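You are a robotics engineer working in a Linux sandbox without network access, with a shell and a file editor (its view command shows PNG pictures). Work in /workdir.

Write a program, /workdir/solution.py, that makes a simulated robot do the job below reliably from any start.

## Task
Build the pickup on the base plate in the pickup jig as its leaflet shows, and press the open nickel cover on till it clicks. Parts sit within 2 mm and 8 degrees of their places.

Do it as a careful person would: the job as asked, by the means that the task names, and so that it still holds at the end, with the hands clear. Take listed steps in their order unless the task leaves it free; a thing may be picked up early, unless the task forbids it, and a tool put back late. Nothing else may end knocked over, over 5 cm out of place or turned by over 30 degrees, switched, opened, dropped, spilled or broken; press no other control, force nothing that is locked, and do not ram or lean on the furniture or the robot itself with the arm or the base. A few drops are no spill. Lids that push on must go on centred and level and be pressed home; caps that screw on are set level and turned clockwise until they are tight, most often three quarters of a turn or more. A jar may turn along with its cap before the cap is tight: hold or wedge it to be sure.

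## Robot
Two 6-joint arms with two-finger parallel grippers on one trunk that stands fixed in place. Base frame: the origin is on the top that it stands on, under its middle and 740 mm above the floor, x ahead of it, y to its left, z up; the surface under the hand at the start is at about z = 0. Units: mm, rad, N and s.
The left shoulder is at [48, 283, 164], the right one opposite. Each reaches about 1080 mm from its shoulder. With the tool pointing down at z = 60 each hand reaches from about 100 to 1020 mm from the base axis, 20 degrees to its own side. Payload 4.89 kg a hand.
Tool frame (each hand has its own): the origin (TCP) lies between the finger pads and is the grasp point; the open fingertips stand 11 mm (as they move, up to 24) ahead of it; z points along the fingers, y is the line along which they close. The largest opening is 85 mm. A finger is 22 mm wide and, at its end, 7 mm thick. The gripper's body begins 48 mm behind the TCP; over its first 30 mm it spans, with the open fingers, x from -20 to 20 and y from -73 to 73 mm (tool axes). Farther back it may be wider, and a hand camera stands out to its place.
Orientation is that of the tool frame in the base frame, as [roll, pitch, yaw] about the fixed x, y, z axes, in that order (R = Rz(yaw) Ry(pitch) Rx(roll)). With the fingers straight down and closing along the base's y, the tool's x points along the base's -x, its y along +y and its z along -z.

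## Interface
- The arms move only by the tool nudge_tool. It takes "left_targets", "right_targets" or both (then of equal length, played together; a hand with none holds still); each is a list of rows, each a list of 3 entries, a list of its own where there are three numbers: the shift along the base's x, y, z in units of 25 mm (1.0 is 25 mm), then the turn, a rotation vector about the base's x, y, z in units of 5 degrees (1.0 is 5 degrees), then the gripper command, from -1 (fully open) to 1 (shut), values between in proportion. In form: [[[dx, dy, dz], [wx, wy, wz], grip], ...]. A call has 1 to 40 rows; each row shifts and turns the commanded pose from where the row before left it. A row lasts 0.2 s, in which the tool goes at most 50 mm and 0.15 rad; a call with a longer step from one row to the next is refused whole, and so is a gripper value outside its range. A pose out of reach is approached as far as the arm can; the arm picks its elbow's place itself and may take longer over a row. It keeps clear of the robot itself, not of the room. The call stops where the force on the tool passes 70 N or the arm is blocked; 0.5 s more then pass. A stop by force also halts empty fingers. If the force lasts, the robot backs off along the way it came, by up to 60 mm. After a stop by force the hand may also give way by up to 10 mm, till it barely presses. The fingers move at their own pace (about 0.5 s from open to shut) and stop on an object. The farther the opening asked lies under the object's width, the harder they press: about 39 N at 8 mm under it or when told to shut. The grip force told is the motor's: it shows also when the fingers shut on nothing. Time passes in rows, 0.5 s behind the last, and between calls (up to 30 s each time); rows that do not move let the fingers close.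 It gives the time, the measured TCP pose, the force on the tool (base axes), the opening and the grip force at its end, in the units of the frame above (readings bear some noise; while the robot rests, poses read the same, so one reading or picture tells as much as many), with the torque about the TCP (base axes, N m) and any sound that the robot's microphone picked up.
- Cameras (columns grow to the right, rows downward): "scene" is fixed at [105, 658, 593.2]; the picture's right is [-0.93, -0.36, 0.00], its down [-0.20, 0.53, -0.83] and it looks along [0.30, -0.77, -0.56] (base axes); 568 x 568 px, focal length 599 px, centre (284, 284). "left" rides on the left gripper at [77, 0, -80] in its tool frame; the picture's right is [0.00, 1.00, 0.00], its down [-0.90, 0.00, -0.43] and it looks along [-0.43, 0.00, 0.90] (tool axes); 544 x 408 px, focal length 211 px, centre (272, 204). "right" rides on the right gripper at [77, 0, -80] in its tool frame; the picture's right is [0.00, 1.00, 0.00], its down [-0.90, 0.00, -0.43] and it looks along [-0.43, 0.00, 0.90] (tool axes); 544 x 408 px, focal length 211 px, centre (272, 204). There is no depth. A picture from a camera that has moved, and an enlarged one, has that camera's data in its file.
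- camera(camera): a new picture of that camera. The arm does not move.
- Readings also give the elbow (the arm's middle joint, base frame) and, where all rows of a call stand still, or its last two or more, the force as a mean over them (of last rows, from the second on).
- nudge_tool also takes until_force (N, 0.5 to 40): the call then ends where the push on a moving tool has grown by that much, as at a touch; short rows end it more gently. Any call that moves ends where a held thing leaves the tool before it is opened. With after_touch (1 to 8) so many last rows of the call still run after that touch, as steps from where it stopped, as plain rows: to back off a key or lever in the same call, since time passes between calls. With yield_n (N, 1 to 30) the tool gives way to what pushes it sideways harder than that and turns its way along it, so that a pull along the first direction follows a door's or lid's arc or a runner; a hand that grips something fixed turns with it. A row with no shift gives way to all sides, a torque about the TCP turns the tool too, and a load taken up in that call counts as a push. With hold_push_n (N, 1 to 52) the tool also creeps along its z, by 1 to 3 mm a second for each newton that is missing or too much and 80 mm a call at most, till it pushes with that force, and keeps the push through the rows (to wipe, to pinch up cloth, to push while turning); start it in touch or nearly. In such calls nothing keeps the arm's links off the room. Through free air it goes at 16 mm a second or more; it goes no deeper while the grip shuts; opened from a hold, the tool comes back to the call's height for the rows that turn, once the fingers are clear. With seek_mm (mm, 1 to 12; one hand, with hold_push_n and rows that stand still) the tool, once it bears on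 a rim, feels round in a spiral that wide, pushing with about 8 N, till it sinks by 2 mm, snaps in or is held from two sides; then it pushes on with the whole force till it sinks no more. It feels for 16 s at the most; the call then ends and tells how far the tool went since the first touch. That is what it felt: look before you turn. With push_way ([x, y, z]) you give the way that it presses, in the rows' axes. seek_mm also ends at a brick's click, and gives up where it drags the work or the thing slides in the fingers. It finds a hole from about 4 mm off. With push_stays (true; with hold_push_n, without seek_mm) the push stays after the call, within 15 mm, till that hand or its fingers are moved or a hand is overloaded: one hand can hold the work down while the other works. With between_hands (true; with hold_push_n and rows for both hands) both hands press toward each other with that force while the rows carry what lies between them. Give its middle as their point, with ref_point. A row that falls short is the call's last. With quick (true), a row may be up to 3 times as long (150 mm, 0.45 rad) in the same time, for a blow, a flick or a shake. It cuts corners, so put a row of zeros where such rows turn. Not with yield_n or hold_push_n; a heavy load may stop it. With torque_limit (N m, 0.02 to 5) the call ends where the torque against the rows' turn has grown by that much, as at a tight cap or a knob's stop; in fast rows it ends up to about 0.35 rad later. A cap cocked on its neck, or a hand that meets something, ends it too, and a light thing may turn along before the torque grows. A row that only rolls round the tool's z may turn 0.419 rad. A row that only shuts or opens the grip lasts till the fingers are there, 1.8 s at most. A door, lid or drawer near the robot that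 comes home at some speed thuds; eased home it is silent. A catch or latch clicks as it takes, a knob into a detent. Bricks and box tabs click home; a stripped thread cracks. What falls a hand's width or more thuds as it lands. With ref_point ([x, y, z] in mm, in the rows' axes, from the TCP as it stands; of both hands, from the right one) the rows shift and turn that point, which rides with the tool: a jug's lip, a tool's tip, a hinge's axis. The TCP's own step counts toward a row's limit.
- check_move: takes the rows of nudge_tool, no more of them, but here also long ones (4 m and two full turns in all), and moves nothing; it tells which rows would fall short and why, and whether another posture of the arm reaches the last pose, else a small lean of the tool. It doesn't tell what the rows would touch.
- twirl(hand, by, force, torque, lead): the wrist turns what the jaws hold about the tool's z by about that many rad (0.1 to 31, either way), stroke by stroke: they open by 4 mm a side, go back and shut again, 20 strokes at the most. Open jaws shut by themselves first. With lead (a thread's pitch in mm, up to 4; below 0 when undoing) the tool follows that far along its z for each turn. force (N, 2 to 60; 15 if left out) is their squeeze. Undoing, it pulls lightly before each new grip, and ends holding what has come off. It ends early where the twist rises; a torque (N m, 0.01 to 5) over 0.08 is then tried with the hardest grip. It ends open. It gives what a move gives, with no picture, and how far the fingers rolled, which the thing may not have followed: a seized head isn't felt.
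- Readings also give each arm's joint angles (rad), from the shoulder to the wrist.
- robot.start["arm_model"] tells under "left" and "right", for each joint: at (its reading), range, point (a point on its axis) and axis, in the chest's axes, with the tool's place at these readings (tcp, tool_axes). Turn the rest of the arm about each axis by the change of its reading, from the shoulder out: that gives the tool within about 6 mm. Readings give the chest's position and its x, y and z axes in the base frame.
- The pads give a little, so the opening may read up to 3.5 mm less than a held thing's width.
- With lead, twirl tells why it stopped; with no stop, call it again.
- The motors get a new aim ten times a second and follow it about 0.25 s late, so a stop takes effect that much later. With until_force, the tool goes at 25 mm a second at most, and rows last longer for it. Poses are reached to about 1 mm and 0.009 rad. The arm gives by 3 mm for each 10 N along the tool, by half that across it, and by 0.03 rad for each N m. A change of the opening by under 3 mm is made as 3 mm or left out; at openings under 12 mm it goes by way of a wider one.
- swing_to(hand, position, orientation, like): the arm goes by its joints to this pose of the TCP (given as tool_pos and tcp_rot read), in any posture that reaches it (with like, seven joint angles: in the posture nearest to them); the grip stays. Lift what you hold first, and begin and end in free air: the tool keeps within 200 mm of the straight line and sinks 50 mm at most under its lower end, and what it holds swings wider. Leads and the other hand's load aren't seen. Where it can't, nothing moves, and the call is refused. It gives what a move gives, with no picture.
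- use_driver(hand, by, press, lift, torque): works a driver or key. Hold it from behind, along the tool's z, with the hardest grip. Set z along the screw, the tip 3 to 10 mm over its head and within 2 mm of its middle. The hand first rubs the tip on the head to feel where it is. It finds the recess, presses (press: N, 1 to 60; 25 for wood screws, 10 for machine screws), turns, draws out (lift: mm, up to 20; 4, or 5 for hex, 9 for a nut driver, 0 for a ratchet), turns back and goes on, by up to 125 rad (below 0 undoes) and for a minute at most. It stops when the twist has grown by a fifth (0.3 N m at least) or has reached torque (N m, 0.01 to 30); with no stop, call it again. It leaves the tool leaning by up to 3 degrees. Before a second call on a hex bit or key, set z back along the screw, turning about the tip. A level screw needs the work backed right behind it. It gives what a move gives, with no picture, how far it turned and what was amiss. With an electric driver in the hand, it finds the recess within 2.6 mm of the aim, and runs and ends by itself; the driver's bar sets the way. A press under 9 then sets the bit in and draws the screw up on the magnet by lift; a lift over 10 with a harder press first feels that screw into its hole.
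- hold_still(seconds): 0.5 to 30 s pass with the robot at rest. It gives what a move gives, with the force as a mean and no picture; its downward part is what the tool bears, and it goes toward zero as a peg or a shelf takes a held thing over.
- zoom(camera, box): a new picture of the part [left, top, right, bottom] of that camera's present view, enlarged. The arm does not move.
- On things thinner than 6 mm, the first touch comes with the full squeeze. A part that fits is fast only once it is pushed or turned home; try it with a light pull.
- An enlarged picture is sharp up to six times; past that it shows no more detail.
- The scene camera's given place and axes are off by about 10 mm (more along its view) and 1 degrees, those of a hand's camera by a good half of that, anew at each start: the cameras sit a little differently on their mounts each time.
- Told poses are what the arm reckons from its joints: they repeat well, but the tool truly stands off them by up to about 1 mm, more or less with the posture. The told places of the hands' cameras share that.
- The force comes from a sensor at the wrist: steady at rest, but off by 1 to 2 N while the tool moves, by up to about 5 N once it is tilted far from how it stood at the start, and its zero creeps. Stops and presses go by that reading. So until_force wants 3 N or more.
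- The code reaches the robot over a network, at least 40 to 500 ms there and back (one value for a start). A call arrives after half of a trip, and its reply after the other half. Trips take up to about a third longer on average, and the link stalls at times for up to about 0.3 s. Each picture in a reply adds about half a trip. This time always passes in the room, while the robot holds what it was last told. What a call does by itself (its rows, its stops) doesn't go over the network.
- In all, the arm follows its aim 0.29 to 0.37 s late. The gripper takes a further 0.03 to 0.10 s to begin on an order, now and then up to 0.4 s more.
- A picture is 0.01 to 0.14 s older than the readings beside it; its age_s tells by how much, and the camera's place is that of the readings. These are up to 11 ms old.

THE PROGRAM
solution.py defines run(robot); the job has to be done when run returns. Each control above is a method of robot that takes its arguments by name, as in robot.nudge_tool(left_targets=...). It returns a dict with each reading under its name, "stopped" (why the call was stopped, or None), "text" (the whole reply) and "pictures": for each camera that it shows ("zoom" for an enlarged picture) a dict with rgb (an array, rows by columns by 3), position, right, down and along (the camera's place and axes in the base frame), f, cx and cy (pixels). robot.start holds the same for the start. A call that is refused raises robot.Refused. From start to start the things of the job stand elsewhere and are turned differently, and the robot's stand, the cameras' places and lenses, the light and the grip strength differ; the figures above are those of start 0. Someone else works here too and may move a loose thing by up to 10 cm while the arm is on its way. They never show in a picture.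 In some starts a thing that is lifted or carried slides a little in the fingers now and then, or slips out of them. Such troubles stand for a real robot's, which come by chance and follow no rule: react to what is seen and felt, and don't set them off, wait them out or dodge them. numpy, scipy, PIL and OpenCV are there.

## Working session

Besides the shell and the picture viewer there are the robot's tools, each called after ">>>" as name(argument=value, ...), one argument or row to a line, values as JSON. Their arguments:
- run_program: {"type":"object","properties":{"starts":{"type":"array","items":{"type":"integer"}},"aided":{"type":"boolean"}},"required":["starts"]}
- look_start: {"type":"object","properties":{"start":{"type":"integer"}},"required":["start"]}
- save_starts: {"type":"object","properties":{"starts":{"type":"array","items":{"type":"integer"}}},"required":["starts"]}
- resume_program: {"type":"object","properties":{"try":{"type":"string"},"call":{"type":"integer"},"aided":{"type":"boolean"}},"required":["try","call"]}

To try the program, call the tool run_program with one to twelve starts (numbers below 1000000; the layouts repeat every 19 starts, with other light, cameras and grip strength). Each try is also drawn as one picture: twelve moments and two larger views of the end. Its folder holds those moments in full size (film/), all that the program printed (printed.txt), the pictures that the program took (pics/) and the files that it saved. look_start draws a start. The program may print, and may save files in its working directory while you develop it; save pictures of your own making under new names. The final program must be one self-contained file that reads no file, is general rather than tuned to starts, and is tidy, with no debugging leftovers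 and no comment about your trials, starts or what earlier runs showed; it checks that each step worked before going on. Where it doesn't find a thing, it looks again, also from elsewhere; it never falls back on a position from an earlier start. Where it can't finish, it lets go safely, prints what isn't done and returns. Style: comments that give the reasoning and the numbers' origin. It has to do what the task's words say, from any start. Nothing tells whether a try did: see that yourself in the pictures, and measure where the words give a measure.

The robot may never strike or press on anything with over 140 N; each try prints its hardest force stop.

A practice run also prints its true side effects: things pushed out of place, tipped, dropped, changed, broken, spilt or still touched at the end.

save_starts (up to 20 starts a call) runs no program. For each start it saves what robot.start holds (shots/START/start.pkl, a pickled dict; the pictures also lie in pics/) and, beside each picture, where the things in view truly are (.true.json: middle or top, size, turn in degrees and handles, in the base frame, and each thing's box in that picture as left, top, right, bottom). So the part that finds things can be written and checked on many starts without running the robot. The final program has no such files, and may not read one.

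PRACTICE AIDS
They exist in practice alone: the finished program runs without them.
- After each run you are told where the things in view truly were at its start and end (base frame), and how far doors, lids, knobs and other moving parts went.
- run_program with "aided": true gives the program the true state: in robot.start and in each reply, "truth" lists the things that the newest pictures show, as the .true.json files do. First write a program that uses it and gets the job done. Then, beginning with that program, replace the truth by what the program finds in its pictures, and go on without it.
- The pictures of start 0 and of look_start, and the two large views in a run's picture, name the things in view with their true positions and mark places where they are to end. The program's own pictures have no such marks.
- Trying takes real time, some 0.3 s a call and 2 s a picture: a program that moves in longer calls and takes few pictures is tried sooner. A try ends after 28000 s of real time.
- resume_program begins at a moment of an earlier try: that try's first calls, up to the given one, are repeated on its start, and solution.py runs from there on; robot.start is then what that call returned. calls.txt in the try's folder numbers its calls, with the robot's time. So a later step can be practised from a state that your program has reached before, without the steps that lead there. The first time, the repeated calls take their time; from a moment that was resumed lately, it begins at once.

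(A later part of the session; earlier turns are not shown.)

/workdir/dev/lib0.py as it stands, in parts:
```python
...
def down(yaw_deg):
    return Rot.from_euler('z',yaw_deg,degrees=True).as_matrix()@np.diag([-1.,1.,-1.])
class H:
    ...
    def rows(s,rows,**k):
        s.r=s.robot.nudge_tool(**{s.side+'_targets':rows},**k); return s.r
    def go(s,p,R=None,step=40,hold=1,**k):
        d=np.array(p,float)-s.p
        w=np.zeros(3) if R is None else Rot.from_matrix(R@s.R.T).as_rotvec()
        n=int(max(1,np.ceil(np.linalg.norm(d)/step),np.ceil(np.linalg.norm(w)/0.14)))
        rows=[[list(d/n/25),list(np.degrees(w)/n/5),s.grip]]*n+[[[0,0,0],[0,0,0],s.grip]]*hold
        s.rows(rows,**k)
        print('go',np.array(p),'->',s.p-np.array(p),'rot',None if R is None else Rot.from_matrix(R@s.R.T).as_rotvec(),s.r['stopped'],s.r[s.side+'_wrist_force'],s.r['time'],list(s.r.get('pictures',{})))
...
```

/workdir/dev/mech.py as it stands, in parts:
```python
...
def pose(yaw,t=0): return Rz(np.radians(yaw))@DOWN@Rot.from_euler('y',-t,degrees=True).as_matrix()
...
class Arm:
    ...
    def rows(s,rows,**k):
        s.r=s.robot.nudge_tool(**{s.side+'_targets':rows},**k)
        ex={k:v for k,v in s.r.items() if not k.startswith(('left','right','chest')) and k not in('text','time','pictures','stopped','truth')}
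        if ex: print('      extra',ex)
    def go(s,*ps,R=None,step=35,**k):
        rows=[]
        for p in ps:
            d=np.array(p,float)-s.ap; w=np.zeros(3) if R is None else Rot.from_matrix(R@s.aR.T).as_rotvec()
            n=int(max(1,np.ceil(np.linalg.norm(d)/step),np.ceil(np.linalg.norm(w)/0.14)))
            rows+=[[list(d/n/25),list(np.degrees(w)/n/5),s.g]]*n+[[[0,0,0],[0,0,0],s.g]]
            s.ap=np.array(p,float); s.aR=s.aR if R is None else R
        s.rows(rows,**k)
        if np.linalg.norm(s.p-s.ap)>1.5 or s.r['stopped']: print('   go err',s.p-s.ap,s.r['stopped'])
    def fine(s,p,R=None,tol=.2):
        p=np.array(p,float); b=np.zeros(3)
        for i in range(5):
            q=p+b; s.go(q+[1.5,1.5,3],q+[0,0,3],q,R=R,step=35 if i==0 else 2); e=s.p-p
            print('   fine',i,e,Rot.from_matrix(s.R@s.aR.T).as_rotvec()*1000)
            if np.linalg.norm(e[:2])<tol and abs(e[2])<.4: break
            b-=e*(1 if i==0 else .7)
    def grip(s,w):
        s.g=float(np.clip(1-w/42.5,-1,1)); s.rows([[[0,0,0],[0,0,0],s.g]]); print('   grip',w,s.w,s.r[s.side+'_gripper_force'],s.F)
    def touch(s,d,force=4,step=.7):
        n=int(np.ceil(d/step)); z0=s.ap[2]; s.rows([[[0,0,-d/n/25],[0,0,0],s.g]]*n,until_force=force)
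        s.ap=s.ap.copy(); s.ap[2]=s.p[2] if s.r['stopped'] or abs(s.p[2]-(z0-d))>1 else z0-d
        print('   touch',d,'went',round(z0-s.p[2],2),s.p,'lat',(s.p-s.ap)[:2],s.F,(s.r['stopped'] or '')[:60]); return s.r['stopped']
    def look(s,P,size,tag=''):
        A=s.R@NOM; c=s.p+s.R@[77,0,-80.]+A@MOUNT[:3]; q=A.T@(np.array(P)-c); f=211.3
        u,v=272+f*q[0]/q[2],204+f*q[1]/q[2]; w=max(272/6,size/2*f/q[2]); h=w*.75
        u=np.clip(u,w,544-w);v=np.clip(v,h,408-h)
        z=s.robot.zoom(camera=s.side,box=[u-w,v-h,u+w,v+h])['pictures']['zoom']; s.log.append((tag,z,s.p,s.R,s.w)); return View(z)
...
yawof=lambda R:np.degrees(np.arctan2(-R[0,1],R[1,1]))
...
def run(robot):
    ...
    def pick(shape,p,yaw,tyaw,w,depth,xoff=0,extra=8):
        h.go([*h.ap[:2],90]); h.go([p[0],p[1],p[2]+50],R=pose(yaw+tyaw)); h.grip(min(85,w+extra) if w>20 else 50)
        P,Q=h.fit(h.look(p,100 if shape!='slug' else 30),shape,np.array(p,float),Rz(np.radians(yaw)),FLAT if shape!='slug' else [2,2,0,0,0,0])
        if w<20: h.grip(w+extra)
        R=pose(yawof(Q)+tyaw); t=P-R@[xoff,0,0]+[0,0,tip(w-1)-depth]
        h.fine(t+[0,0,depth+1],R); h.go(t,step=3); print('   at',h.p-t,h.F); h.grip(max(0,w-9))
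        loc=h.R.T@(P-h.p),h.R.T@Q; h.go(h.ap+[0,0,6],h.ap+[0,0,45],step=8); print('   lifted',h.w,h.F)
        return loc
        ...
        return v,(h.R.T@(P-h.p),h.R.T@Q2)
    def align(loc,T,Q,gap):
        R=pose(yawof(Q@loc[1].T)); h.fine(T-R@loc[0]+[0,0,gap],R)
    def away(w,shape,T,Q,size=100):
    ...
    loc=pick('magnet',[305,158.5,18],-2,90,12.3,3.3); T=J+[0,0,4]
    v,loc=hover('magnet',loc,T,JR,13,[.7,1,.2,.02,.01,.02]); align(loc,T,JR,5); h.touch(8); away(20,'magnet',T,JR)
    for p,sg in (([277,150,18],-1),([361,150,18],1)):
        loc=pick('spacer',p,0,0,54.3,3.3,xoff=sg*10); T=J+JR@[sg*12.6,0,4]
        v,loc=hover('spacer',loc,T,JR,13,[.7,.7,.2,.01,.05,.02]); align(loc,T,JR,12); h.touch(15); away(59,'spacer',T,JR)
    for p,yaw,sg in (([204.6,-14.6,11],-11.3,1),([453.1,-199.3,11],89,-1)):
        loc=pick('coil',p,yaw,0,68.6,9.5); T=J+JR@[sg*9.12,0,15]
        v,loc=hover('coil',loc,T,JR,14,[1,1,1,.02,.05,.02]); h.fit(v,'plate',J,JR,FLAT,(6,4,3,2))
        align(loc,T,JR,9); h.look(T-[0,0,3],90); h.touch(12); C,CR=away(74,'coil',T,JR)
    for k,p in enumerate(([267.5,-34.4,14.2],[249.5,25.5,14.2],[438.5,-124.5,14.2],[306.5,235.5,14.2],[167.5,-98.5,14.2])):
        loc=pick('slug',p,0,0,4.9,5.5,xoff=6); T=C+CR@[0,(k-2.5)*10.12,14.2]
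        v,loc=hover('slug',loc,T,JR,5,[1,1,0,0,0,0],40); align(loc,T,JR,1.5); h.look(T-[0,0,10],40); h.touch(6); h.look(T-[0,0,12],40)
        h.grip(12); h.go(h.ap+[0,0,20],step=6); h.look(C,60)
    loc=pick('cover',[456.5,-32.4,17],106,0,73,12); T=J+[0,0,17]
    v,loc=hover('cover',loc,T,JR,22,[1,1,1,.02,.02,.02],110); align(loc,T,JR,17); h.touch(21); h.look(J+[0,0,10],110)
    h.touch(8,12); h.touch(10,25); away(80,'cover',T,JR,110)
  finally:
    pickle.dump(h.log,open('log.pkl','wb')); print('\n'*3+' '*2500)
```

```bash
cd /workdir; R=$(ls -d runs/* | tail -1); cut -c1-170 $R/printed.txt | head -150
```

```text
  fit 1  plate [334.374   0.666  26.   ] d [0.074 0.166 0.   ] [0.    0.    7.549] inl 0.94
   grip 50 50.0 0.0 [ 0.4 -0.2  0.3]
  fit 2  magnet [305.287 158.505  18.   ] d [0.287 0.005 0.   ] [0.    0.    0.876] inl 0.78
   grip 20.3 20.0 0.0 [ 0.3 -0.2  0.3]
   fine 0 [ 1.113 -0.505 -0.4  ] [ 2.123  3.521 -1.169]
   fine 1 [-0.887  0.195  0.1  ] [ 2.123  3.521 -1.169]
   fine 2 [ 0.113 -0.605 -0.1  ] [ 2.123  3.521 -1.169]
   fine 3 [ 0.013  0.595 -0.2  ] [ 2.123  3.521 -1.169]
   fine 4 [-0.387 -0.705  0.2  ] [ 2.123  3.521 -1.169]
   at [ 0.513 -0.305 -0.6  ] [ 0.9 -0.1  0.2]
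   grip 3.3000000000000007 12.5 35.4 [0.9 0.1 0.4]
   lifted 12.5 [0.5 0.2 0.3]
  fit 3 held magnet [333.835   0.619  42.531] d [-0.426  0.615  0.034] [-0.711  1.296 15.04 ] inl 0.57
   fine 0 [-0.041 -0.796  0.234] [-2.004 -0.579  3.452]
   go err [ 0.019 -1.592  0.167] None
   fine 1 [ 0.059 -0.796 -0.066] [-2.004 -0.579  3.452]
   fine 2 [ 0.559  0.504 -0.466] [-2.004 -0.579  3.452]
   fine 3 [-0.341  0.004 -0.066] [-2.004 -0.579  3.452]
   fine 4 [-0.641  0.204  0.034] [-2.004 -0.579  3.452]
      extra {'stopped in row 11 (right hand)': "the force on the tool changed by as much as was asked; the commanded pose now lies on the row's line, as far along as the 
   touch 8 went 5.25 [335.5  -0.8  50.2] lat [ 0.414 -1.593] [0.5 0.  0.7] stopped in row 11 (right hand): the force on the tool change
   grip 20 20.5 0.0 [0.6 0.2 0.4]
   go err [ 0.014 -1.893  0.3  ] None
   grip 70 70.8 0.1 [ 0.2  0.1 -0.3]
  fit 4 placed magnet [334.769   1.12   30.303] d [0.395 0.454 0.303] [ 0.    0.   -6.29] inl 0.88
   go err [-0.1 -1.5  0.2] None
   grip 62.3 62.5 0.1 [ 0.9 -0.1  0.8]
  fit 5  spacer [277.359 150.518  18.   ] d [0.359 0.518 0.   ] [0.    0.    6.887] inl 0.93
   go err [-0.259 -1.749  0.969] None
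   fine 0 [-0.259 -1.749  0.969] [-1.603  1.992 -3.293]
   go err [-0.019 -2.297  0.738] None
   fine 1 [ 0.241 -0.549 -0.231] [-1.603  1.992 -3.293]
   go err [-0.15  -1.782  0.477] None
   fine 2 [-0.059  0.351 -0.331] [-1.603  1.992 -3.293]
   go err [ 0.008 -2.436  0.545] None
   fine 3 [ 0.141 -0.549 -0.031] [-1.603  1.992 -3.293]
   go err [-0.193 -2.12   0.823] None
   fine 4 [-0.159  0.151  0.269] [-1.603  1.992 -3.293]
   go err [ 0.041 -1.949  0.269] None
   at [ 0.041 -1.949  0.269] [ 0.8 -0.2  0.1]
   grip 45.3 54.0 37.2 [ 0.5 -0.4  1. ]
   go err [-0.359 -2.349  0.169] None
   lifted 42.8 [ 0.9  0.1 -0.2]
      extra {'stopped in row 1 (right hand)': 'the held thing left the tool; the commanded pose is now the measured one'}
   go err [-0.159 -2.449 -8.1  ] stopped in row 1 (right hand): the held thing left the tool; the commanded pose is now the measured one
   go err [ 0.018 -2.819 -7.777] None
  fit 6 held spacer [320.843  -2.345  35.133] d [-0.916 -0.062 -0.067] [ 0.649 11.398 -3.566] inl 0.38
   go err [ 0.095 -2.049 -8.346] None
   fine 0 [ 0.095 -2.049 -8.346] [-1.604  1.991 -4.208]
   go err [-0.31  -2.498 -7.992] None
   fine 1 [-0.405 -0.449  0.354] [-1.604  1.991 -4.208]
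   go err [-0.694 -1.712 -7.944] None
   fine 2 [-0.505  0.651  0.154] [-1.604  1.991 -4.208]
   go err [-0.447 -2.256 -7.936] None
   fine 3 [ 0.095 -0.349  0.054] [-1.604  1.991 -4.208]
   go err [-0.481 -2.7   -8.198] None
   fine 4 [-0.005 -0.549 -0.246] [-1.604  1.991 -4.208]
      extra {'stopped in row 22 (right hand)': "the force on the tool changed by as much as was asked; the commanded pose now lies on the row's line, as far along as the 
   touch 15 went 19.7 [312.6  -1.9  47.8] lat [-0.481 -2.6  ] [ 1.2 -0.4  0.8] stopped in row 22 (right hand): the force on the tool change
   grip 59 59.2 0.0 [ 1.1 -0.5  0.3]
   go err [-1.081 -1.9   -0.1  ] None
   grip 70 70.0 0.0 [ 0.7 -0.4  0. ]
   go err [-1.4 -2.1 -0.7] None
  fit 7 placed spacer [322.484  -0.819  30.037] d [ 0.71  -1.39   0.037] [ 0.     0.    -3.589] inl 0.32
   go err [-1.  -2.2 -0.5] None
   go err [-0.4 -2.2 -0.3] None
   grip 62.3 62.0 0.0 [ 0.2 -0.7  0.5]
  fit 8  spacer [361.219 150.619  18.   ] d [0.219 0.619 0.   ] [0.    0.    6.909] inl 0.96
   go err [-0.519 -2.188 -0.731] None
   fine 0 [-0.519 -2.188 -0.731] [-1.603  1.992 -3.315]
   go err [-0.837 -2.677 -0.362] None
   fine 1 [-0.319 -0.488  0.369] [-1.603  1.992 -3.315]
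   go err [-0.96  -2.919 -1.003] None
   fine 2 [-0.219 -0.388 -0.531] [-1.603  1.992 -3.315]
   go err [-0.713 -2.691 -0.075] None
   fine 3 [0.181 0.112 0.769] [-1.603  1.992 -3.315]
   go err [-0.886 -2.613 -0.637] None
   fine 4 [-0.119  0.112 -0.331] [-1.603  1.992 -3.315]
   go err [-0.419 -2.388 -0.831] None
   at [-0.419 -2.388 -0.831] [ 0.8 -0.3  0.6]
   grip 45.3 54.0 38.4 [0.7 0.  0.4]
   go err [-0.919 -2.788 -1.331] None
   lifted 54.0 [ 0.4 -0.6  0.2]
   go err [-0.819 -2.888 -0.6  ] None
   go err [-0.425 -3.122 -0.515] None
  fit 9 held spacer [346.879  -2.102  42.531] d [0.361 0.278 0.031] [ -3.617 -13.727  22.547] inl 0.82
   go err [-0.803 -2.537 -0.484] None
   fine 0 [-0.803 -2.537 -0.484] [-1.551  2.032 -4.278]
   go err [-0.906 -2.975 -0.567] None
   fine 1 [-0.103 -0.437 -0.084] [-1.551  2.032 -4.278]
   go err [-1.178 -3.281 -0.425] None
   fine 2 [-0.303 -0.437  0.116] [-1.551  2.032 -4.278]
   go err [-0.59  -3.187 -0.644] None
   fine 3 [ 0.497 -0.037 -0.184] [-1.551  2.032 -4.278]
   go err [-0.942 -3.213 -0.572] None
   fine 4 [-0.203 -0.037  0.016] [-1.551  2.032 -4.278]
      extra {'stopped in row 6 (right hand)': "the force on the tool changed by as much as was asked; the commanded pose now lies on the row's line, as far along as the t
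   touch 15 went 1.47 [355.7  -2.2  57.1] lat [-1.142 -3.313] [ 1.  -0.2  1.8] stopped in row 6 (right hand): the force on the tool changed
   grip 59 58.8 0.0 [ 0.7 -0.2  0.4]
   go err [-1.042 -3.413 -0.7  ] None
   grip 70 70.0 0.1 [0.5 0.2 0. ]
   go err [-0.9 -3.5  0.1] None
  fit 10 placed spacer [347.15   -0.207  29.657] d [ 0.176 -0.968 -0.343] [ 0.     0.    25.926] inl 0.93
   go err [-1.  -3.8 -0.6] None
   go err [-0.7 -4.   0.1] None
   grip 76.6 76.8 0.1 [ 1.2 -0.1  0.3]
  fit 11  coil [204.533 -14.274  11.   ] d [-0.067  0.326  0.   ] [0.    0.    1.866] inl 0.78
   go err [-0.633 -3.226  0.122] None
   fine 0 [-0.633 -3.226  0.122] [-2.149 -2.63  -3.238]
   go err [-0.265 -3.052 -0.257] None
   fine 1 [ 0.367  0.174 -0.378] [-2.149 -2.63  -3.238]
   go err [-1.408 -3.53  -0.122] None
   fine 2 [-1.033 -0.426  0.022] [-2.149 -2.63  -3.238]
   go err [-1.331 -3.528 -0.206] None
   fine 3 [-0.233 -0.126 -0.078] [-2.149 -2.63  -3.238]
   go err [-1.394 -3.617 -0.361] None
   fine 4 [-0.133 -0.126 -0.178] [-2.149 -2.63  -3.238]
   go err [-1.633 -3.726  0.122] None
   at [-1.633 -3.726  0.122] [ 0.5 -0.1 -0.2]
   grip 59.599999999999994 67.5 30.7 [ 0.1 -0.4  3.2]
   go err [-1.033 -3.726  0.222] None
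   lifted 67.5 [ 0.8  0.  -0.3]
   go err [-1.433 -3.826  0.   ] None
   go err [-1.568 -4.044 -0.096] None
  fit 12 held coil [342.279  -4.493  54.96 ] d [ 0.322 -1.204  0.042] [ -1.149 -78.575  -3.858] inl 0.42
  fit 13  plate [335.085   0.932  26.   ] d [0.711 0.266 0.   ] [ 0.     0.    -1.223] inl 0.78
   go err [-2.448 -3.241  0.25 ] None
   fine 0 [-2.448 -3.241  0.25 ] [ 3.593  0.025 -2.659]
   go err [-1.596 -3.782  0.301] None
   fine 1 [ 0.852 -0.541  0.05 ] [ 3.593  0.025 -2.659]
   go err [-1.5   -3.561 -0.264] None
   fine 2 [ 0.352  0.059 -0.55 ] [ 3.593  0.025 -2.659]
   go err [-1.953 -4.32  -0.049] None
   fine 3 [-0.348 -0.741  0.05 ] [ 3.593  0.025 -2.659]
   go err [-1.797 -4.339 -0.013] None
   fine 4 [ 0.052 -0.241  0.05 ] [ 3.593  0.025 -2.659]
      extra {'stopped in row 7 (right hand)': "the force on the tool changed by as much as was asked; the commanded pose now lies on the row's line, as far along as the t
   touch 12 went 2.01 [342.6  -2.3  55.6] lat [-1.597 -4.339] [0.9 0.2 1.2] stopped in row 7 (right hand): the force on the tool changed
   grip 74 74.5 0.1 [ 0.9 -0.1  0.3]
   go err [-1.797 -4.339  0.   ] None
   grip 70 70.5 0.0 [ 1.4 -0.3 -0.2]
   go err [-1.9 -3.9  0.2] None
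  fit 14 placed coil [343.05   -0.421  40.983] d [-0.444 -1.156 -0.017] [ 0.     0.    -3.195] inl 0.24
   go err [-1.9 -4.4 -0.2] None
   go err [-2.3 -4.4  0.4] None
   grip 76.6 76.5 0.1 [0.4 0.6 0.3]
  fit 15  coil [ 453.003 -199.154   11.   ] d [-0.097  0.146  0.   ] [ 0.     0.    -0.886] inl 0.99
   go err [-2.603 -4.346  0.222] None
   fine 0 [-2.603 -4.346  0.222] [ 1.966 -1.635 -5.866]
   go err [-2.706 -3.692  0.043] None
```

```bash
cd /workdir; cat dev/lib0.py > solution.py; cat >> solution.py <<'E'
def run(robot):
    h=H(robot,'right')
    h.go([330,0,250],down(0))
    h.go([330,0,90],down(0))
    Z=[[0,0,0],[0,0,0],-1]
    def row(d,w=(0,0,0)): return [list(np.array(d)/25),list(np.array(w)/5),-1]
    def show(t): print(t,h.p,h.r['right_tcp_rot'],h.r['right_joint angles'])
    show('start')
    for i in range(14): h.rows([row([0,.25,0])]); show('y.25')
    for i in range(8): h.rows([row([0,.11,0])]*10); show('y1.1')
    for i in range(8): h.rows([row([1.5,1.5,3]),row([-1.5,-1.5,0]),row([0,0,-3])]); show('loop')
    for i in range(6): h.rows([row([.12,.12,0])]*10+[row([-1.2,-1.2,0])]); show('loop2')
    for i in range(8): h.rows([row([0,0,0],[0,0,.15])]); show('yaw.15')
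    for i in range(8): h.rows([row([0,0,-2])]); show('z')
    r=robot.check_move(right_targets=[row([-200,0,0]),row([0,0,0],[0,0,90]),row([0,800,0])]); print(r)
    print(' '*2500)
E
```

```text
(no output)
```

>>> run_program(
  starts=[0],
)

```text
start 0: the program ran to its end; ended at 88 s after 55 calls; force stops 0; side effects: none; picture: runs/008_start0/film.png
truly, at the start (base frame, mm): bar magnet middle [306.0, 158.0, 16.0], turned -92.0 degrees; maple spacer middle [278.0, 150.0, 16.0], turned -90.0 degrees; maple spacer middle [362.0, 150.0, 16.0], turned -90.0 degrees; cream slug coil middle [454.0, -200.0, 6.0], turned -1.0 degrees; black screw coil middle [205.0, -15.0, 6.0], turned -102.0 degrees; pole slug middle [307.0, 235.0, 7.0], turned 97.0 degrees; open nickel cover middle [457.0, -32.0, 9.0], turned 16.0 degrees; pickup leaflet middle [629.0, 0.0, 133.0], turned -90.0 degrees; brass tuner washer middle [400.0, 340.0, 15.0], turned -90.0 degrees; brass tuner washer middle [400.0, 380.0, 15.0], turned -90.0 degrees; pickup base plate middle [341.0, -13.0, 24.0], turned -90.0 degrees; brass tuner washer middle [400.0, 420.0, 15.0], turned -90.0 degrees; ukulele tuner middle [319.0, 318.0, 21.0], turned -90.0 degrees; cracked bridge middle [355.0, -350.0, 8.0], turned -90.0 degrees; ukulele tuner middle [319.0, 368.0, 21.0], turned -90.0 degrees; brass tuner washer middle [400.0, 460.0, 15.0], turned -90.0 degrees
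truly, at the end (base frame, mm): bar magnet middle [306.0, 158.0, 16.0], turned -92.0 degrees; maple spacer middle [278.0, 150.0, 16.0], turned -90.0 degrees; maple spacer middle [362.0, 150.0, 16.0], turned -90.0 degrees; cream slug coil middle [454.0, -200.0, 6.0], turned -1.0 degrees; black screw coil middle [205.0, -15.0, 6.0], turned -102.0 degrees; pole slug middle [250.0, 25.0, 7.0], turned -124.0 degrees; pole slug middle [307.0, 235.0, 7.0], turned 97.0 degrees; pole slug middle [268.0, -35.0, 7.0], turned 145.0 degrees; open nickel cover middle [457.0, -32.0, 9.0], turned 16.0 degrees; pickup base plate middle [341.0, -13.0, 24.0], turned -90.0 degrees; pickup leaflet middle [629.0, 0.0, 133.0], turned -90.0 degrees; ukulele tuner middle [319.0, 318.0, 21.0], turned -90.0 degrees; tuner nut middle [250.0, 318.0, 3.0], turned -90.0 degrees; brass tuner washer middle [400.0, 340.0, 15.0], turned -90.0 degrees; brass tuner washer middle [400.0, 380.0, 15.0], turned -90.0 degrees; ukulele tuner middle [319.0, 368.0, 21.0], turned -90.0 degrees
```

```bash
cd /workdir; R=$(ls -d runs/* | tail -1); cut -c1-900 $R/printed.txt | sed 's/ *$//' | head -150
```

```text
go [330   0 250] -> [-0.6  0.2 -0.7] rot [-0.     0.     0.001] None [0.9, 0.2, -0.5] 2.4 []
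go [330   0  90] -> [ 0.5 -0.4  0.5] rot [-0.     0.     0.001] None [0.9, 0.3, 0.2] 4.2 []
start [330.5  -0.4  90.5] [-3.142, 0.0, 3.141] [0.726, 0.185, 0.0, 2.073, 2.258, 1.571, 0.726]
y.25 [330.6  -0.5  90.6] [-3.142, 0.0, 3.141] [0.726, 0.185, 0.0, 2.075, 2.26, 1.571, 0.726]
y.25 [330.2   0.6  90.4] [-3.142, 0.0, 3.141] [0.728, 0.187, 0.0, 2.073, 2.258, 1.571, 0.728]
y.25 [330.2   0.6  90.4] [-3.142, 0.0, 3.141] [0.728, 0.187, 0.0, 2.073, 2.258, 1.571, 0.728]
y.25 [330.2   0.6  90.4] [-3.142, 0.0, 3.141] [0.728, 0.187, 0.0, 2.073, 2.258, 1.571, 0.728]
y.25 [331.1   0.8  90.4] [-3.142, 0.0, 3.141] [0.728, 0.188, 0.0, 2.07, 2.258, 1.571, 0.728]
y.25 [331.1   0.8  90.4] [-3.142, 0.0, 3.141] [0.728, 0.188, 0.0, 2.07, 2.258, 1.571, 0.728]
y.25 [331.1   0.8  90.4] [-3.142, 0.0, 3.141] [0.728, 0.188, 0.0, 2.07, 2.258, 1.571, 0.728]
y.25 [330.5   1.7  90.3] [-3.142, 0.0, 3.141] [0.73, 0.19, 0.0, 2.07, 2.258, 1.571, 0.73]
y.25 [330.5   1.7  90.4] [-3.142, 0.0, 3.141] [0.73, 0.19, 0.0, 2.07, 2.258, 1.571, 0.73]
y.25 [330.5   1.7  90.4] [-3.142, 0.0, 3.141] [0.73, 0.19, 0.0, 2.07, 2.258, 1.571, 0.73]
y.25 [330.5   1.7  90.4] [-3.142, 0.0, 3.141] [0.73, 0.19, 0.0, 2.07, 2.258, 1.571, 0.73]
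y.25 [330.5   1.7  90.4] [-3.142, 0.0, 3.141] [0.73, 0.19, 0.0, 2.07, 2.258, 1.571, 0.73]
y.25 [330.3   2.7  90.3] [-3.142, 0.0, 3.141] [0.731, 0.19, 0.0, 2.068, 2.258, 1.571, 0.731]
y.25 [330.3   2.7  90.3] [-3.142, 0.0, 3.141] [0.731, 0.19, 0.0, 2.068, 2.258, 1.571, 0.731]
y1.1 [330.6   4.   90.4] [-3.142, 0.0, 3.141] [0.733, 0.194, 0.0, 2.065, 2.258, 1.571, 0.733]
y1.1 [330.7   4.9  90.3] [-3.142, 0.0, 3.141] [0.735, 0.195, 0.0, 2.063, 2.257, 1.571, 0.735]
y1.1 [330.7   4.9  90.3] [-3.142, 0.0, 3.141] [0.735, 0.195, 0.0, 2.063, 2.257, 1.571, 0.735]
y1.1 [330.9   6.3  90.1] [-3.142, 0.0, 3.141] [0.737, 0.199, 0.0, 2.059, 2.257, 1.571, 0.737]
y1.1 [330.5   7.3  90.9] [-3.142, 0.0, 3.141] [0.738, 0.197, 0.0, 2.056, 2.253, 1.571, 0.738]
y1.1 [330.2   8.2  91. ] [-3.142, 0.0, 3.141] [0.74, 0.199, 0.0, 2.054, 2.253, 1.571, 0.74]
y1.1 [330.7   9.2  91.3] [-3.142, 0.0, 3.141] [0.74, 0.202, 0.0, 2.051, 2.253, 1.571, 0.74]
y1.1 [330.5  10.5  91.2] [-3.142, 0.0, 3.141] [0.744, 0.204, 0.0, 2.049, 2.253, 1.571, 0.742]
loop [330.7  10.6  91.1] [-3.142, 0.0, 3.141] [0.742, 0.204, 0.0, 2.049, 2.253, 1.571, 0.742]
loop [330.8  10.7  90.7] [-3.142, 0.0, 3.141] [0.742, 0.206, 0.0, 2.049, 2.253, 1.571, 0.742]
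loop [330.6  10.8  90.2] [-3.142, 0.0, 3.141] [0.744, 0.206, 0.0, 2.047, 2.253, 1.571, 0.744]
loop [330.7  10.9  90.2] [-3.142, 0.0, 3.141] [0.744, 0.206, 0.0, 2.047, 2.253, 1.571, 0.744]
loop [330.7  10.9  90.3] [-3.142, 0.0, 3.141] [0.744, 0.206, 0.0, 2.047, 2.253, 1.571, 0.744]
loop [330.8  11.   90.3] [-3.142, 0.0, 3.141] [0.744, 0.208, 0.0, 2.047, 2.253, 1.571, 0.744]
loop [330.2  10.7  90.2] [-3.142, 0.0, 3.141] [0.744, 0.206, 0.0, 2.049, 2.255, 1.571, 0.744]
loop [330.2  10.7  90.2] [-3.142, 0.0, 3.141] [0.744, 0.206, 0.0, 2.049, 2.255, 1.571, 0.744]
loop2 [330.2  10.7  90.2] [-3.142, 0.0, 3.141] [0.744, 0.206, 0.0, 2.049, 2.255, 1.571, 0.744]
loop2 [330.2  10.7  90.2] [-3.142, 0.0, 3.141] [0.744, 0.206, 0.0, 2.049, 2.255, 1.571, 0.744]
loop2 [330.    9.4  90.2] [-3.142, 0.0, 3.141] [0.742, 0.204, 0.0, 2.053, 2.257, 1.571, 0.742]
loop2 [330.1   9.8  91.1] [-3.142, 0.0, 3.141] [0.742, 0.202, 0.0, 2.051, 2.253, 1.571, 0.742]
loop2 [330.1   9.8  91.1] [-3.142, 0.0, 3.141] [0.742, 0.202, 0.0, 2.051, 2.253, 1.571, 0.742]
loop2 [330.    9.7  90.9] [-3.142, 0.0, 3.141] [0.742, 0.202, 0.0, 2.053, 2.253, 1.571, 0.742]
yaw.15 [330.    9.7  91. ] [-3.142, 0.0, 3.141] [0.742, 0.202, 0.0, 2.053, 2.253, 1.571, 0.742]
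yaw.15 [330.    9.7  90.9] [3.141, 0.0, -3.133] [0.742, 0.202, 0.0, 2.053, 2.253, 1.571, 0.733]
yaw.15 [330.    9.7  90.9] [3.141, 0.0, -3.133] [0.742, 0.202, 0.0, 2.053, 2.253, 1.571, 0.733]
yaw.15 [330.    9.7  90.9] [3.141, 0.0, -3.133] [0.742, 0.202, 0.0, 2.053, 2.253, 1.571, 0.733]
yaw.15 [330.    9.7  90.9] [3.141, 0.0, -3.133] [0.742, 0.202, 0.0, 2.053, 2.253, 1.571, 0.733]
yaw.15 [330.    9.7  90.9] [3.141, 0.0, -3.124] [0.742, 0.202, 0.0, 2.053, 2.253, 1.571, 0.724]
yaw.15 [330.    9.7  90.9] [3.141, 0.0, -3.124] [0.742, 0.202, 0.0, 2.053, 2.253, 1.571, 0.724]
yaw.15 [330.    9.7  90.9] [3.141, 0.0, -3.124] [0.742, 0.202, 0.0, 2.053, 2.253, 1.571, 0.724]
z [329.6   9.5  88.7] [3.141, 0.0, -3.124] [0.742, 0.206, 0.0, 2.054, 2.258, 1.571, 0.724]
z [329.    9.1  86.7] [3.141, 0.0, -3.124] [0.744, 0.208, 0.0, 2.059, 2.265, 1.571, 0.726]
z [329.9   9.5  84.5] [3.141, 0.0, -3.124] [0.742, 0.213, 0.0, 2.059, 2.271, 1.571, 0.724]
z [329.9   9.5  82.5] [3.141, 0.0, -3.124] [0.742, 0.216, 0.0, 2.061, 2.278, 1.571, 0.724]
z [330.    9.5  80.4] [3.141, 0.0, -3.124] [0.742, 0.22, 0.0, 2.063, 2.283, 1.571, 0.724]
z [329.9   9.5  78.7] [3.141, 0.0, -3.124] [0.742, 0.223, 0.0, 2.065, 2.288, 1.571, 0.724]
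z [330.    9.5  76.5] [3.141, 0.0, -3.124] [0.742, 0.227, 0.0, 2.068, 2.293, 1.571, 0.724]
z [329.9   9.6  74.5] [3.141, 0.0, -3.124] [0.742, 0.23, 0.0, 2.07, 2.3, 1.571, 0.724]
{'stopped': None, 'text': 'right hand would fall short: row 3 (row 3: the arm would meet the other arm; short by 634.0 mm and 0.0 rad; no clear posture reaches the last pose from here)', 'right hand would fall short': 'row 3 (row 3: the arm would meet the other arm; short by 634.0 mm and 0.0 rad; no clear posture reaches the last pose from here)', 'pictures': {}}
```

```bash
cd /workdir; cat dev/lib0.py > solution.py; cat >> solution.py <<'E'
def run(robot):
    h=H(robot,'right')
    h.go([330,0,250],down(0))
    h.go([330,0,90],down(0))
    L=[]; c=np.zeros(3); rng=np.random.default_rng(0)
    def mv(ds,tag,**k):
        nonlocal c
        h.rows([[list(np.array(d)/25),[0,0,0],-1] for d in ds],**k); c=c+np.sum(ds,axis=0); L.append((tag,c.copy(),h.p,h.r['right_tcp_rot'],h.r['time']))
    for i in range(30): mv([[.25,0,0]],'x')
    for i in range(30): mv([[-.25,0,0]],'-x')
    for i in range(20): mv([[0,0,.25]],'z')
    for i in range(80): mv([np.round(rng.uniform(-1.5,1.5,3)*4)/4-c],'rand')
    mv([-c],'home')
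    for i in range(25): mv([[0,5,0],[0,0,0],[0,-5,0],[0,0,0]],'loop')
    for i in range(25): mv([[1.5,1.5,3],[0,0,0],[-1.5,-1.5,0],[0,0,0],[0,0,-3],[0,0,0]],'loop3')
    for i in range(16): mv([[0,.25,0]],'uf',until_force=5)
    for i in range(16): mv([[0,-.25,0]],'yield',yield_n=10)
    pickle.dump(L,open('L.pkl','wb'))
    print(' '*2500)
E
```

```text
(no output)
```

>>> run_program(
  starts=[0],
)

```text
start 0: the program ran to its end; ended at 297 s after 245 calls; force stops 0; side effects: none; picture: runs/009_start0/film.png
truly, at the start (base frame, mm): bar magnet middle [306.0, 158.0, 16.0], turned -92.0 degrees; maple spacer middle [278.0, 150.0, 16.0], turned -90.0 degrees; maple spacer middle [362.0, 150.0, 16.0], turned -90.0 degrees; cream slug coil middle [454.0, -200.0, 6.0], turned -1.0 degrees; black screw coil middle [205.0, -15.0, 6.0], turned -102.0 degrees; pole slug middle [307.0, 235.0, 7.0], turned 97.0 degrees; open nickel cover middle [457.0, -32.0, 9.0], turned 16.0 degrees; pickup leaflet middle [629.0, 0.0, 133.0], turned -90.0 degrees; brass tuner washer middle [400.0, 340.0, 15.0], turned -90.0 degrees; brass tuner washer middle [400.0, 380.0, 15.0], turned -90.0 degrees; pickup base plate middle [341.0, -13.0, 24.0], turned -90.0 degrees; brass tuner washer middle [400.0, 420.0, 15.0], turned -90.0 degrees; ukulele tuner middle [319.0, 318.0, 21.0], turned -90.0 degrees; cracked bridge middle [355.0, -350.0, 8.0], turned -90.0 degrees; ukulele tuner middle [319.0, 368.0, 21.0], turned -90.0 degrees; brass tuner washer middle [400.0, 460.0, 15.0], turned -90.0 degrees
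truly, at the end (base frame, mm): bar magnet middle [306.0, 158.0, 16.0], turned -92.0 degrees; maple spacer middle [278.0, 150.0, 16.0], turned -90.0 degrees; maple spacer middle [362.0, 150.0, 16.0], turned -90.0 degrees; cream slug coil middle [454.0, -200.0, 6.0], turned -1.0 degrees; black screw coil middle [205.0, -15.0, 6.0], turned -102.0 degrees; pole slug middle [250.0, 25.0, 7.0], turned -124.0 degrees; pole slug middle [307.0, 235.0, 7.0], turned 97.0 degrees; pole slug middle [268.0, -35.0, 7.0], turned 145.0 degrees; open nickel cover middle [457.0, -32.0, 9.0], turned 16.0 degrees; pickup base plate middle [341.0, -13.0, 24.0], turned -90.0 degrees; pickup leaflet middle [629.0, 0.0, 133.0], turned -90.0 degrees; ukulele tuner middle [319.0, 318.0, 21.0], turned -90.0 degrees; tuner nut middle [250.0, 318.0, 3.0], turned -90.0 degrees; brass tuner washer middle [400.0, 340.0, 15.0], turned -90.0 degrees; cracked bridge middle [355.0, -350.0, 8.0], turned -90.0 degrees; brass tuner washer middle [400.0, 380.0, 15.0], turned -90.0 degrees
```

```bash
cd /workdir; cat > dev/plot.py <<'E'
import numpy as np,cv2
def panel(series,w=600,h=400,title='',line=False):
    im=np.full((h,w,3),255,np.uint8); A=np.vstack(series); lo,hi=A.min(0)-.3,A.max(0)+.3
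    T=lambda p:(int((p[0]-lo[0])/(hi[0]-lo[0])*w),int(h-(p[1]-lo[1])/(hi[1]-lo[1])*h))
    for ax in (0,1):
        st=1 if hi[ax]-lo[ax]<25 else 10**int(np.log10((hi[ax]-lo[ax])/2))
        for g in np.arange(np.ceil(lo[ax]/st)*st,hi[ax],st):
            a,b=lo.copy(),hi.copy(); a[ax]=b[ax]=g; cv2.line(im,T(a),T(b),(220,220,220)); cv2.putText(im,'%g'%g,(T(a)[0],min(T(a)[1],h-3)),0,.35,(0,0,0))
    for s,c in zip(series,((0,0,255),(0,160,0),(255,0,0),(0,0,0),(200,0,200))):
        for p in s: cv2.circle(im,T(p),2,c,-1)
        if line: cv2.polylines(im,[np.int32([T(p) for p in s])],False,c)
    cv2.putText(im,title,(30,15),0,.5,(0,0,0)); return im
E
R=$(ls -d runs/* | tail -1); python3 - <<E
import sys; sys.path.insert(0,'dev')
from plot import *; import pickle
L=pickle.load(open('$R/L.pkl','rb')); C=np.array([l[1] for l in L]); P=np.array([l[2] for l in L])-[330,0,90]; n=np.arange(len(L))
a=panel([np.c_[n,(P-C)[:,i]] for i in range(3)],1500,400,'meas-cmd',True)
b=np.hstack([panel([P[:,:2]],900,450,'xy'),panel([P[:,[0,2]]],600,450,'xz')])
cv2.imwrite('pics/m1.png',np.vstack([a,b]))
E
```

```text
(no output)
```

View /workdir/pics/m1.png

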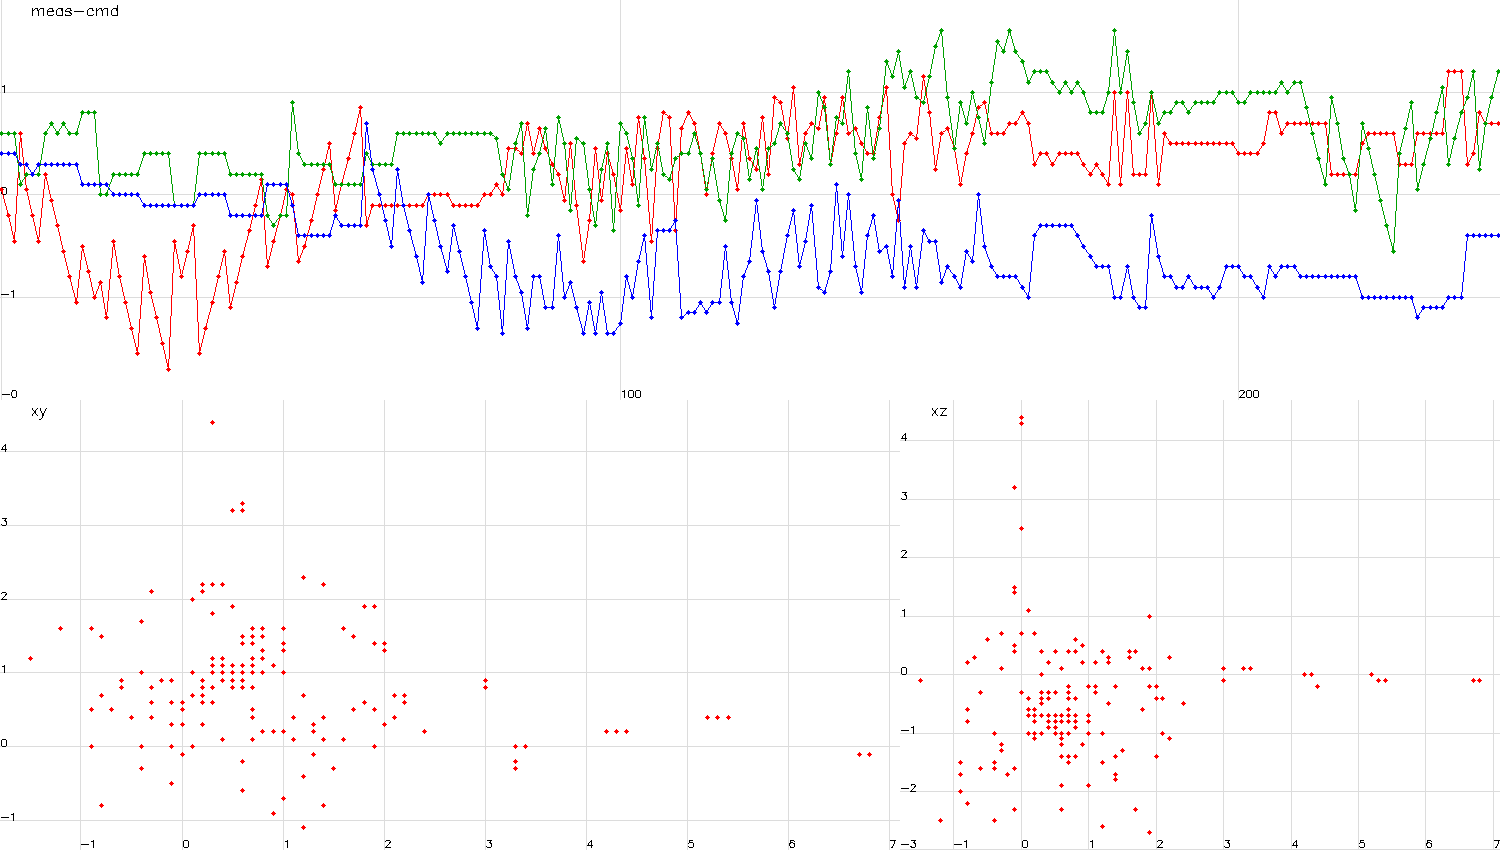

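```bash
cd /workdir; R=runs/009_start0; python3 - <<E
import numpy as np,pickle
np.set_printoptions(precision=2,suppress=True,linewidth=200)
L=pickle.load(open('$R/L.pkl','rb')); C=np.array([l[1] for l in L]); P=np.array([l[2] for l in L])-[330,0,90]
for i in range(1,len(L)):
    d=P[i]-P[i-1]
    if L[i][0] in('x','-x','z','uf','yield') and np.abs(d).max()>.15: print(i,L[i][0],C[i],P[i],d,'|%.2f'%np.linalg.norm(d))
print(set(tuple(l[3]) for l in L))
import json
for s in range(19):
    st=pickle.load(open(f'shots/{s}/start.pkl','rb')); print(st['left_tcp_rot'],st['right_tcp_rot'],end='; ') if s<4 else 0
E
```

```text
3 x [1. 0. 0.] [1.6 0.1 0.3] [ 1.3 -0.5 -0.1] |1.40
4 x [1.25 0.   0.  ] [1.3 0.2 0.3] [-0.3  0.1  0. ] |0.32
7 x [2. 0. 0.] [2.2 0.6 0.3] [0.9 0.4 0. ] |0.98
13 x [3.5 0.  0. ] [3.  0.8 0.1] [ 0.8  0.2 -0.2] |0.85
16 x [4.25 0.   0.  ] [3.4 0.  0.1] [ 0.4 -0.8  0. ] |0.89
18 x [4.75 0.   0.  ] [4.3 0.2 0. ] [ 1.   0.2 -0.1] |1.02
23 x [6. 0. 0.] [ 5.4  0.4 -0.1] [ 1.2  0.2 -0.1] |1.22
28 x [7.25 0.   0.  ] [ 6.8 -0.1 -0.1] [ 1.5 -0.5  0. ] |1.58
32 -x [6.75 0.   0.  ] [5.2 0.4 0. ] [-1.5  0.5  0.1] |1.58
37 -x [5.5 0.  0. ] [ 4.4  0.2 -0.2] [-0.8 -0.2 -0.2] |0.85
43 -x [4. 0. 0.] [ 3.3 -0.2  0.1] [-1.1 -0.4  0.3] |1.21
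47 -x [3. 0. 0.] [ 3.   0.9 -0.1] [-0.3  1.1 -0.2] |1.16
48 -x [2.75 0.   0.  ] [ 2.1  0.4 -0.4] [-0.9 -0.5 -0.3] |1.07
54 -x [1.25 0.   0.  ] [ 1.1  0.1 -0.2] [-0.9 -0.2  0.2] |0.94
59 -x [0. 0. 0.] [-0.3  0.4  0.7] [-1.4  0.3  1. ] |1.75
60 z [0.   0.   0.25] [-0.1  0.3  0.5] [ 0.2 -0.1 -0.2] |0.30
64 z [0.   0.   1.25] [-0.1  0.6  1.5] [0.  0.3 1. ] |1.04
69 z [0.  0.  2.5] [0.  0.6 2.5] [0.1 0.  1.1] |1.10
73 z [0.  0.  3.5] [-0.1  0.6  3.2] [-0.1  0.   0.7] |0.71
78 z [0.   0.   4.75] [0.  0.6 4.4] [0.1 0.  1.2] |1.20
215 uf [0.   1.25 0.  ] [ 0.2  2.2 -0.8] [-0.5  1.1  0. ] |1.21
220 uf [0.  2.5 0. ] [ 0.5  3.2 -1. ] [ 0.3  1.1 -0.2] |1.16
226 uf [0. 4. 0.] [ 0.3  4.4 -1. ] [-0.3  1.2  0. ] |1.24
229 yield [0.   3.25 0.  ] [ 0.6  3.3 -1.2] [ 0.3 -1.1 -0.2] |1.16
234 yield [0. 2. 0.] [ 1.2  2.3 -1. ] [ 0.6 -1.   0.1] |1.17
237 yield [0.   1.25 0.  ] [ 0.3  2.2 -0.4] [-0.9 -0.1  0.6] |1.09
239 yield [0.   0.75 0.  ] [ 0.8  1.  -0.4] [ 0.4 -1.2  0. ] |1.26
240 yield [0.  0.5 0. ] [ 0.7  1.2 -0.4] [-0.1  0.2  0. ] |0.22
{(-3.142, 0.0, 3.141)}
[3.138, 0.0, 3.14] [-3.142, 0.0, 3.141]; [-3.139, 0.002, -3.14] [3.141, 0.0, -3.14]; [3.141, 0.0, -3.141] [-3.141, -0.002, -3.141]; [3.142, 0.0, -3.141] [-3.142, -0.002, 3.141]; 
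```

```bash
cd /workdir
python3 - <<'E'
s=open('dev/mech.py').read()
s=s.replace("""        if np.linalg.norm(s.p-s.ap)>1.5 or s.r['stopped']: print('   go err',s.p-s.ap,s.r['stopped'])
""","""        if np.linalg.norm(s.p-s.ap)>1.5 or s.r['stopped']: print('   go err',s.p-s.ap,s.r['stopped'])
        s.ap=s.p+np.clip(s.ap-s.p,-.55,.55)*.8
""")
a=s.index("    def fine"); b=s.index("    def grip")
s=s[:a]+'''    def fine(s,p,R,pt=None,tol=.2):
        p=np.array(p,float); s.go(p,R=R); out=[]
        for i in range(4):
            e=p-s.p; out.append(e[:2])
            if np.linalg.norm(e[:2])<.6 and abs(e[2])<.7: break
            s.go(s.ap+e*.8)
        if pt is not None:
          T=p+R@pt
          for i in range(3):
            e=T-(s.p+s.R@pt); out.append(e[:2])
            if np.linalg.norm(e[:2])<tol: break
            w=np.array([e[1],-e[0],0])/pt[2]; s.go(s.ap,R=Rot.from_rotvec(w).as_matrix()@s.aR)
          out.append((T-(s.p+s.R@pt))[:2])
        print('   fine',np.array(out).round(2).tolist(),Rot.from_matrix(s.R@R.T).as_rotvec()*1000)
'''+s[b:]
s=s.replace("if ex: print('      extra',ex)","ex={k:v for k,v in ex.items() if not k.startswith('stopped in')}\n        if ex: print('      extra',ex)")
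s=s.replace("h.go(t,step=3); print","h.go([*h.ap[:2],t[2]],step=3); print")
s=s.replace("""def align(loc,T,Q,gap):
        R=pose(yawof(Q@loc[1].T)); h.fine(T-R@loc[0]+[0,0,gap],R)""","""def align(loc,T,Q,gap,H=None):
        R=pose(yawof(Q@loc[1].T)); pt=None if H is None else loc[0]+loc[1]@[0,0,-H]; h.fine(T-R@loc[0]+[0,0,gap] if H is None else T-R@pt+[0,0,gap-H],R,pt)""")
s=s.replace("align(loc,T,JR,9); h.look(T-[0,0,3],90); h.touch(12);","align(loc,T,JR,9,11); h.look(T-[0,0,3],90); h.touch(12,6);")
s=s.replace("align(loc,T,JR,1.5);","align(loc,T,JR,1.5,14.2);").replace("h.touch(6); h.look","h.touch(6,5); h.look")
s=s.replace("z0=s.ap[2]; s.rows","z0=s.p[2]; p0=s.p; s.rows").replace("'lat',(s.p-s.ap)[:2]","'lat',(s.p-p0)[:2]").replace("s.ap[2]=s.p[2] if s.r['stopped'] or abs(s.p[2]-(z0-d))>1 else z0-d","s.ap[2]=s.p[2]").replace("(s.r['stopped'] or '')[:60]","(s.r['stopped'] or '')[:18]")
s=s.replace("pickle.dump(h.log,open('log.pkl','wb')); print('\\n'*3+' '*2500)","pickle.dump(h.log,open('log.pkl','wb')); print(' '*2500)")
s=s.replace("s.rows([[[0,0,0],[0,0,0],s.g]]); print('   grip',w,","s.rows([[[0,0,0],[0,0,0],s.g]]); s.r[s.side+'_gripper_force']>3 and print('   grip',round(w,1),")
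open('dev/mech.py','w').write(s)
E
cat dev/vis0.py dev/mech.py > solution.py
```

```text
(no output)
```

>>> run_program(
  starts=[0],
)

```text
start 0: the program ran to its end; ended at 354 s after 245 calls; force stops 0; side effects: none; picture: runs/010_start0/film.png
truly, at the start (base frame, mm): bar magnet middle [306.0, 158.0, 16.0], turned -92.0 degrees; maple spacer middle [278.0, 150.0, 16.0], turned -90.0 degrees; maple spacer middle [362.0, 150.0, 16.0], turned -90.0 degrees; cream slug coil middle [454.0, -200.0, 6.0], turned -1.0 degrees; black screw coil middle [205.0, -15.0, 6.0], turned -102.0 degrees; pole slug middle [307.0, 235.0, 7.0], turned 97.0 degrees; open nickel cover middle [457.0, -32.0, 9.0], turned 16.0 degrees; pickup leaflet middle [629.0, 0.0, 133.0], turned -90.0 degrees; brass tuner washer middle [400.0, 340.0, 15.0], turned -90.0 degrees; brass tuner washer middle [400.0, 380.0, 15.0], turned -90.0 degrees; pickup base plate middle [341.0, -13.0, 24.0], turned -90.0 degrees; brass tuner washer middle [400.0, 420.0, 15.0], turned -90.0 degrees; ukulele tuner middle [319.0, 318.0, 21.0], turned -90.0 degrees; cracked bridge middle [355.0, -350.0, 8.0], turned -90.0 degrees; ukulele tuner middle [319.0, 368.0, 21.0], turned -90.0 degrees; brass tuner washer middle [400.0, 460.0, 15.0], turned -90.0 degrees
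truly, at the end (base frame, mm): bar magnet middle [336.0, 1.0, 28.0], turned -90.0 degrees; maple spacer middle [362.0, 145.0, 16.0], turned -90.0 degrees; cream slug coil middle [370.0, -252.0, 6.0], turned 12.0 degrees; black screw coil middle [345.0, 1.0, 35.0], turned -90.0 degrees; pole slug middle [325.0, -14.0, 37.0], turned -127.0 degrees; pole slug middle [325.0, 6.0, 37.0], turned 100.0 degrees; pole slug middle [325.0, -25.0, 37.0], turned 144.0 degrees; pole slug middle [331.0, 16.0, 35.0], turned 57.0 degrees; pole slug middle [331.0, -4.0, 35.0], turned 95.0 degrees; open nickel cover middle [336.0, 1.0, 35.0], turned -90.0 degrees; pickup base plate middle [341.0, -12.0, 24.0], turned -90.0 degrees; pickup leaflet middle [629.0, 0.0, 133.0], turned -90.0 degrees; ukulele tuner middle [319.0, 318.0, 21.0], turned -90.0 degrees; tuner nut middle [250.0, 318.0, 3.0], turned -90.0 degrees; brass tuner washer middle [400.0, 340.0, 15.0], turned -90.0 degrees; cracked bridge middle [355.0, -350.0, 8.0], turned -90.0 degrees
```

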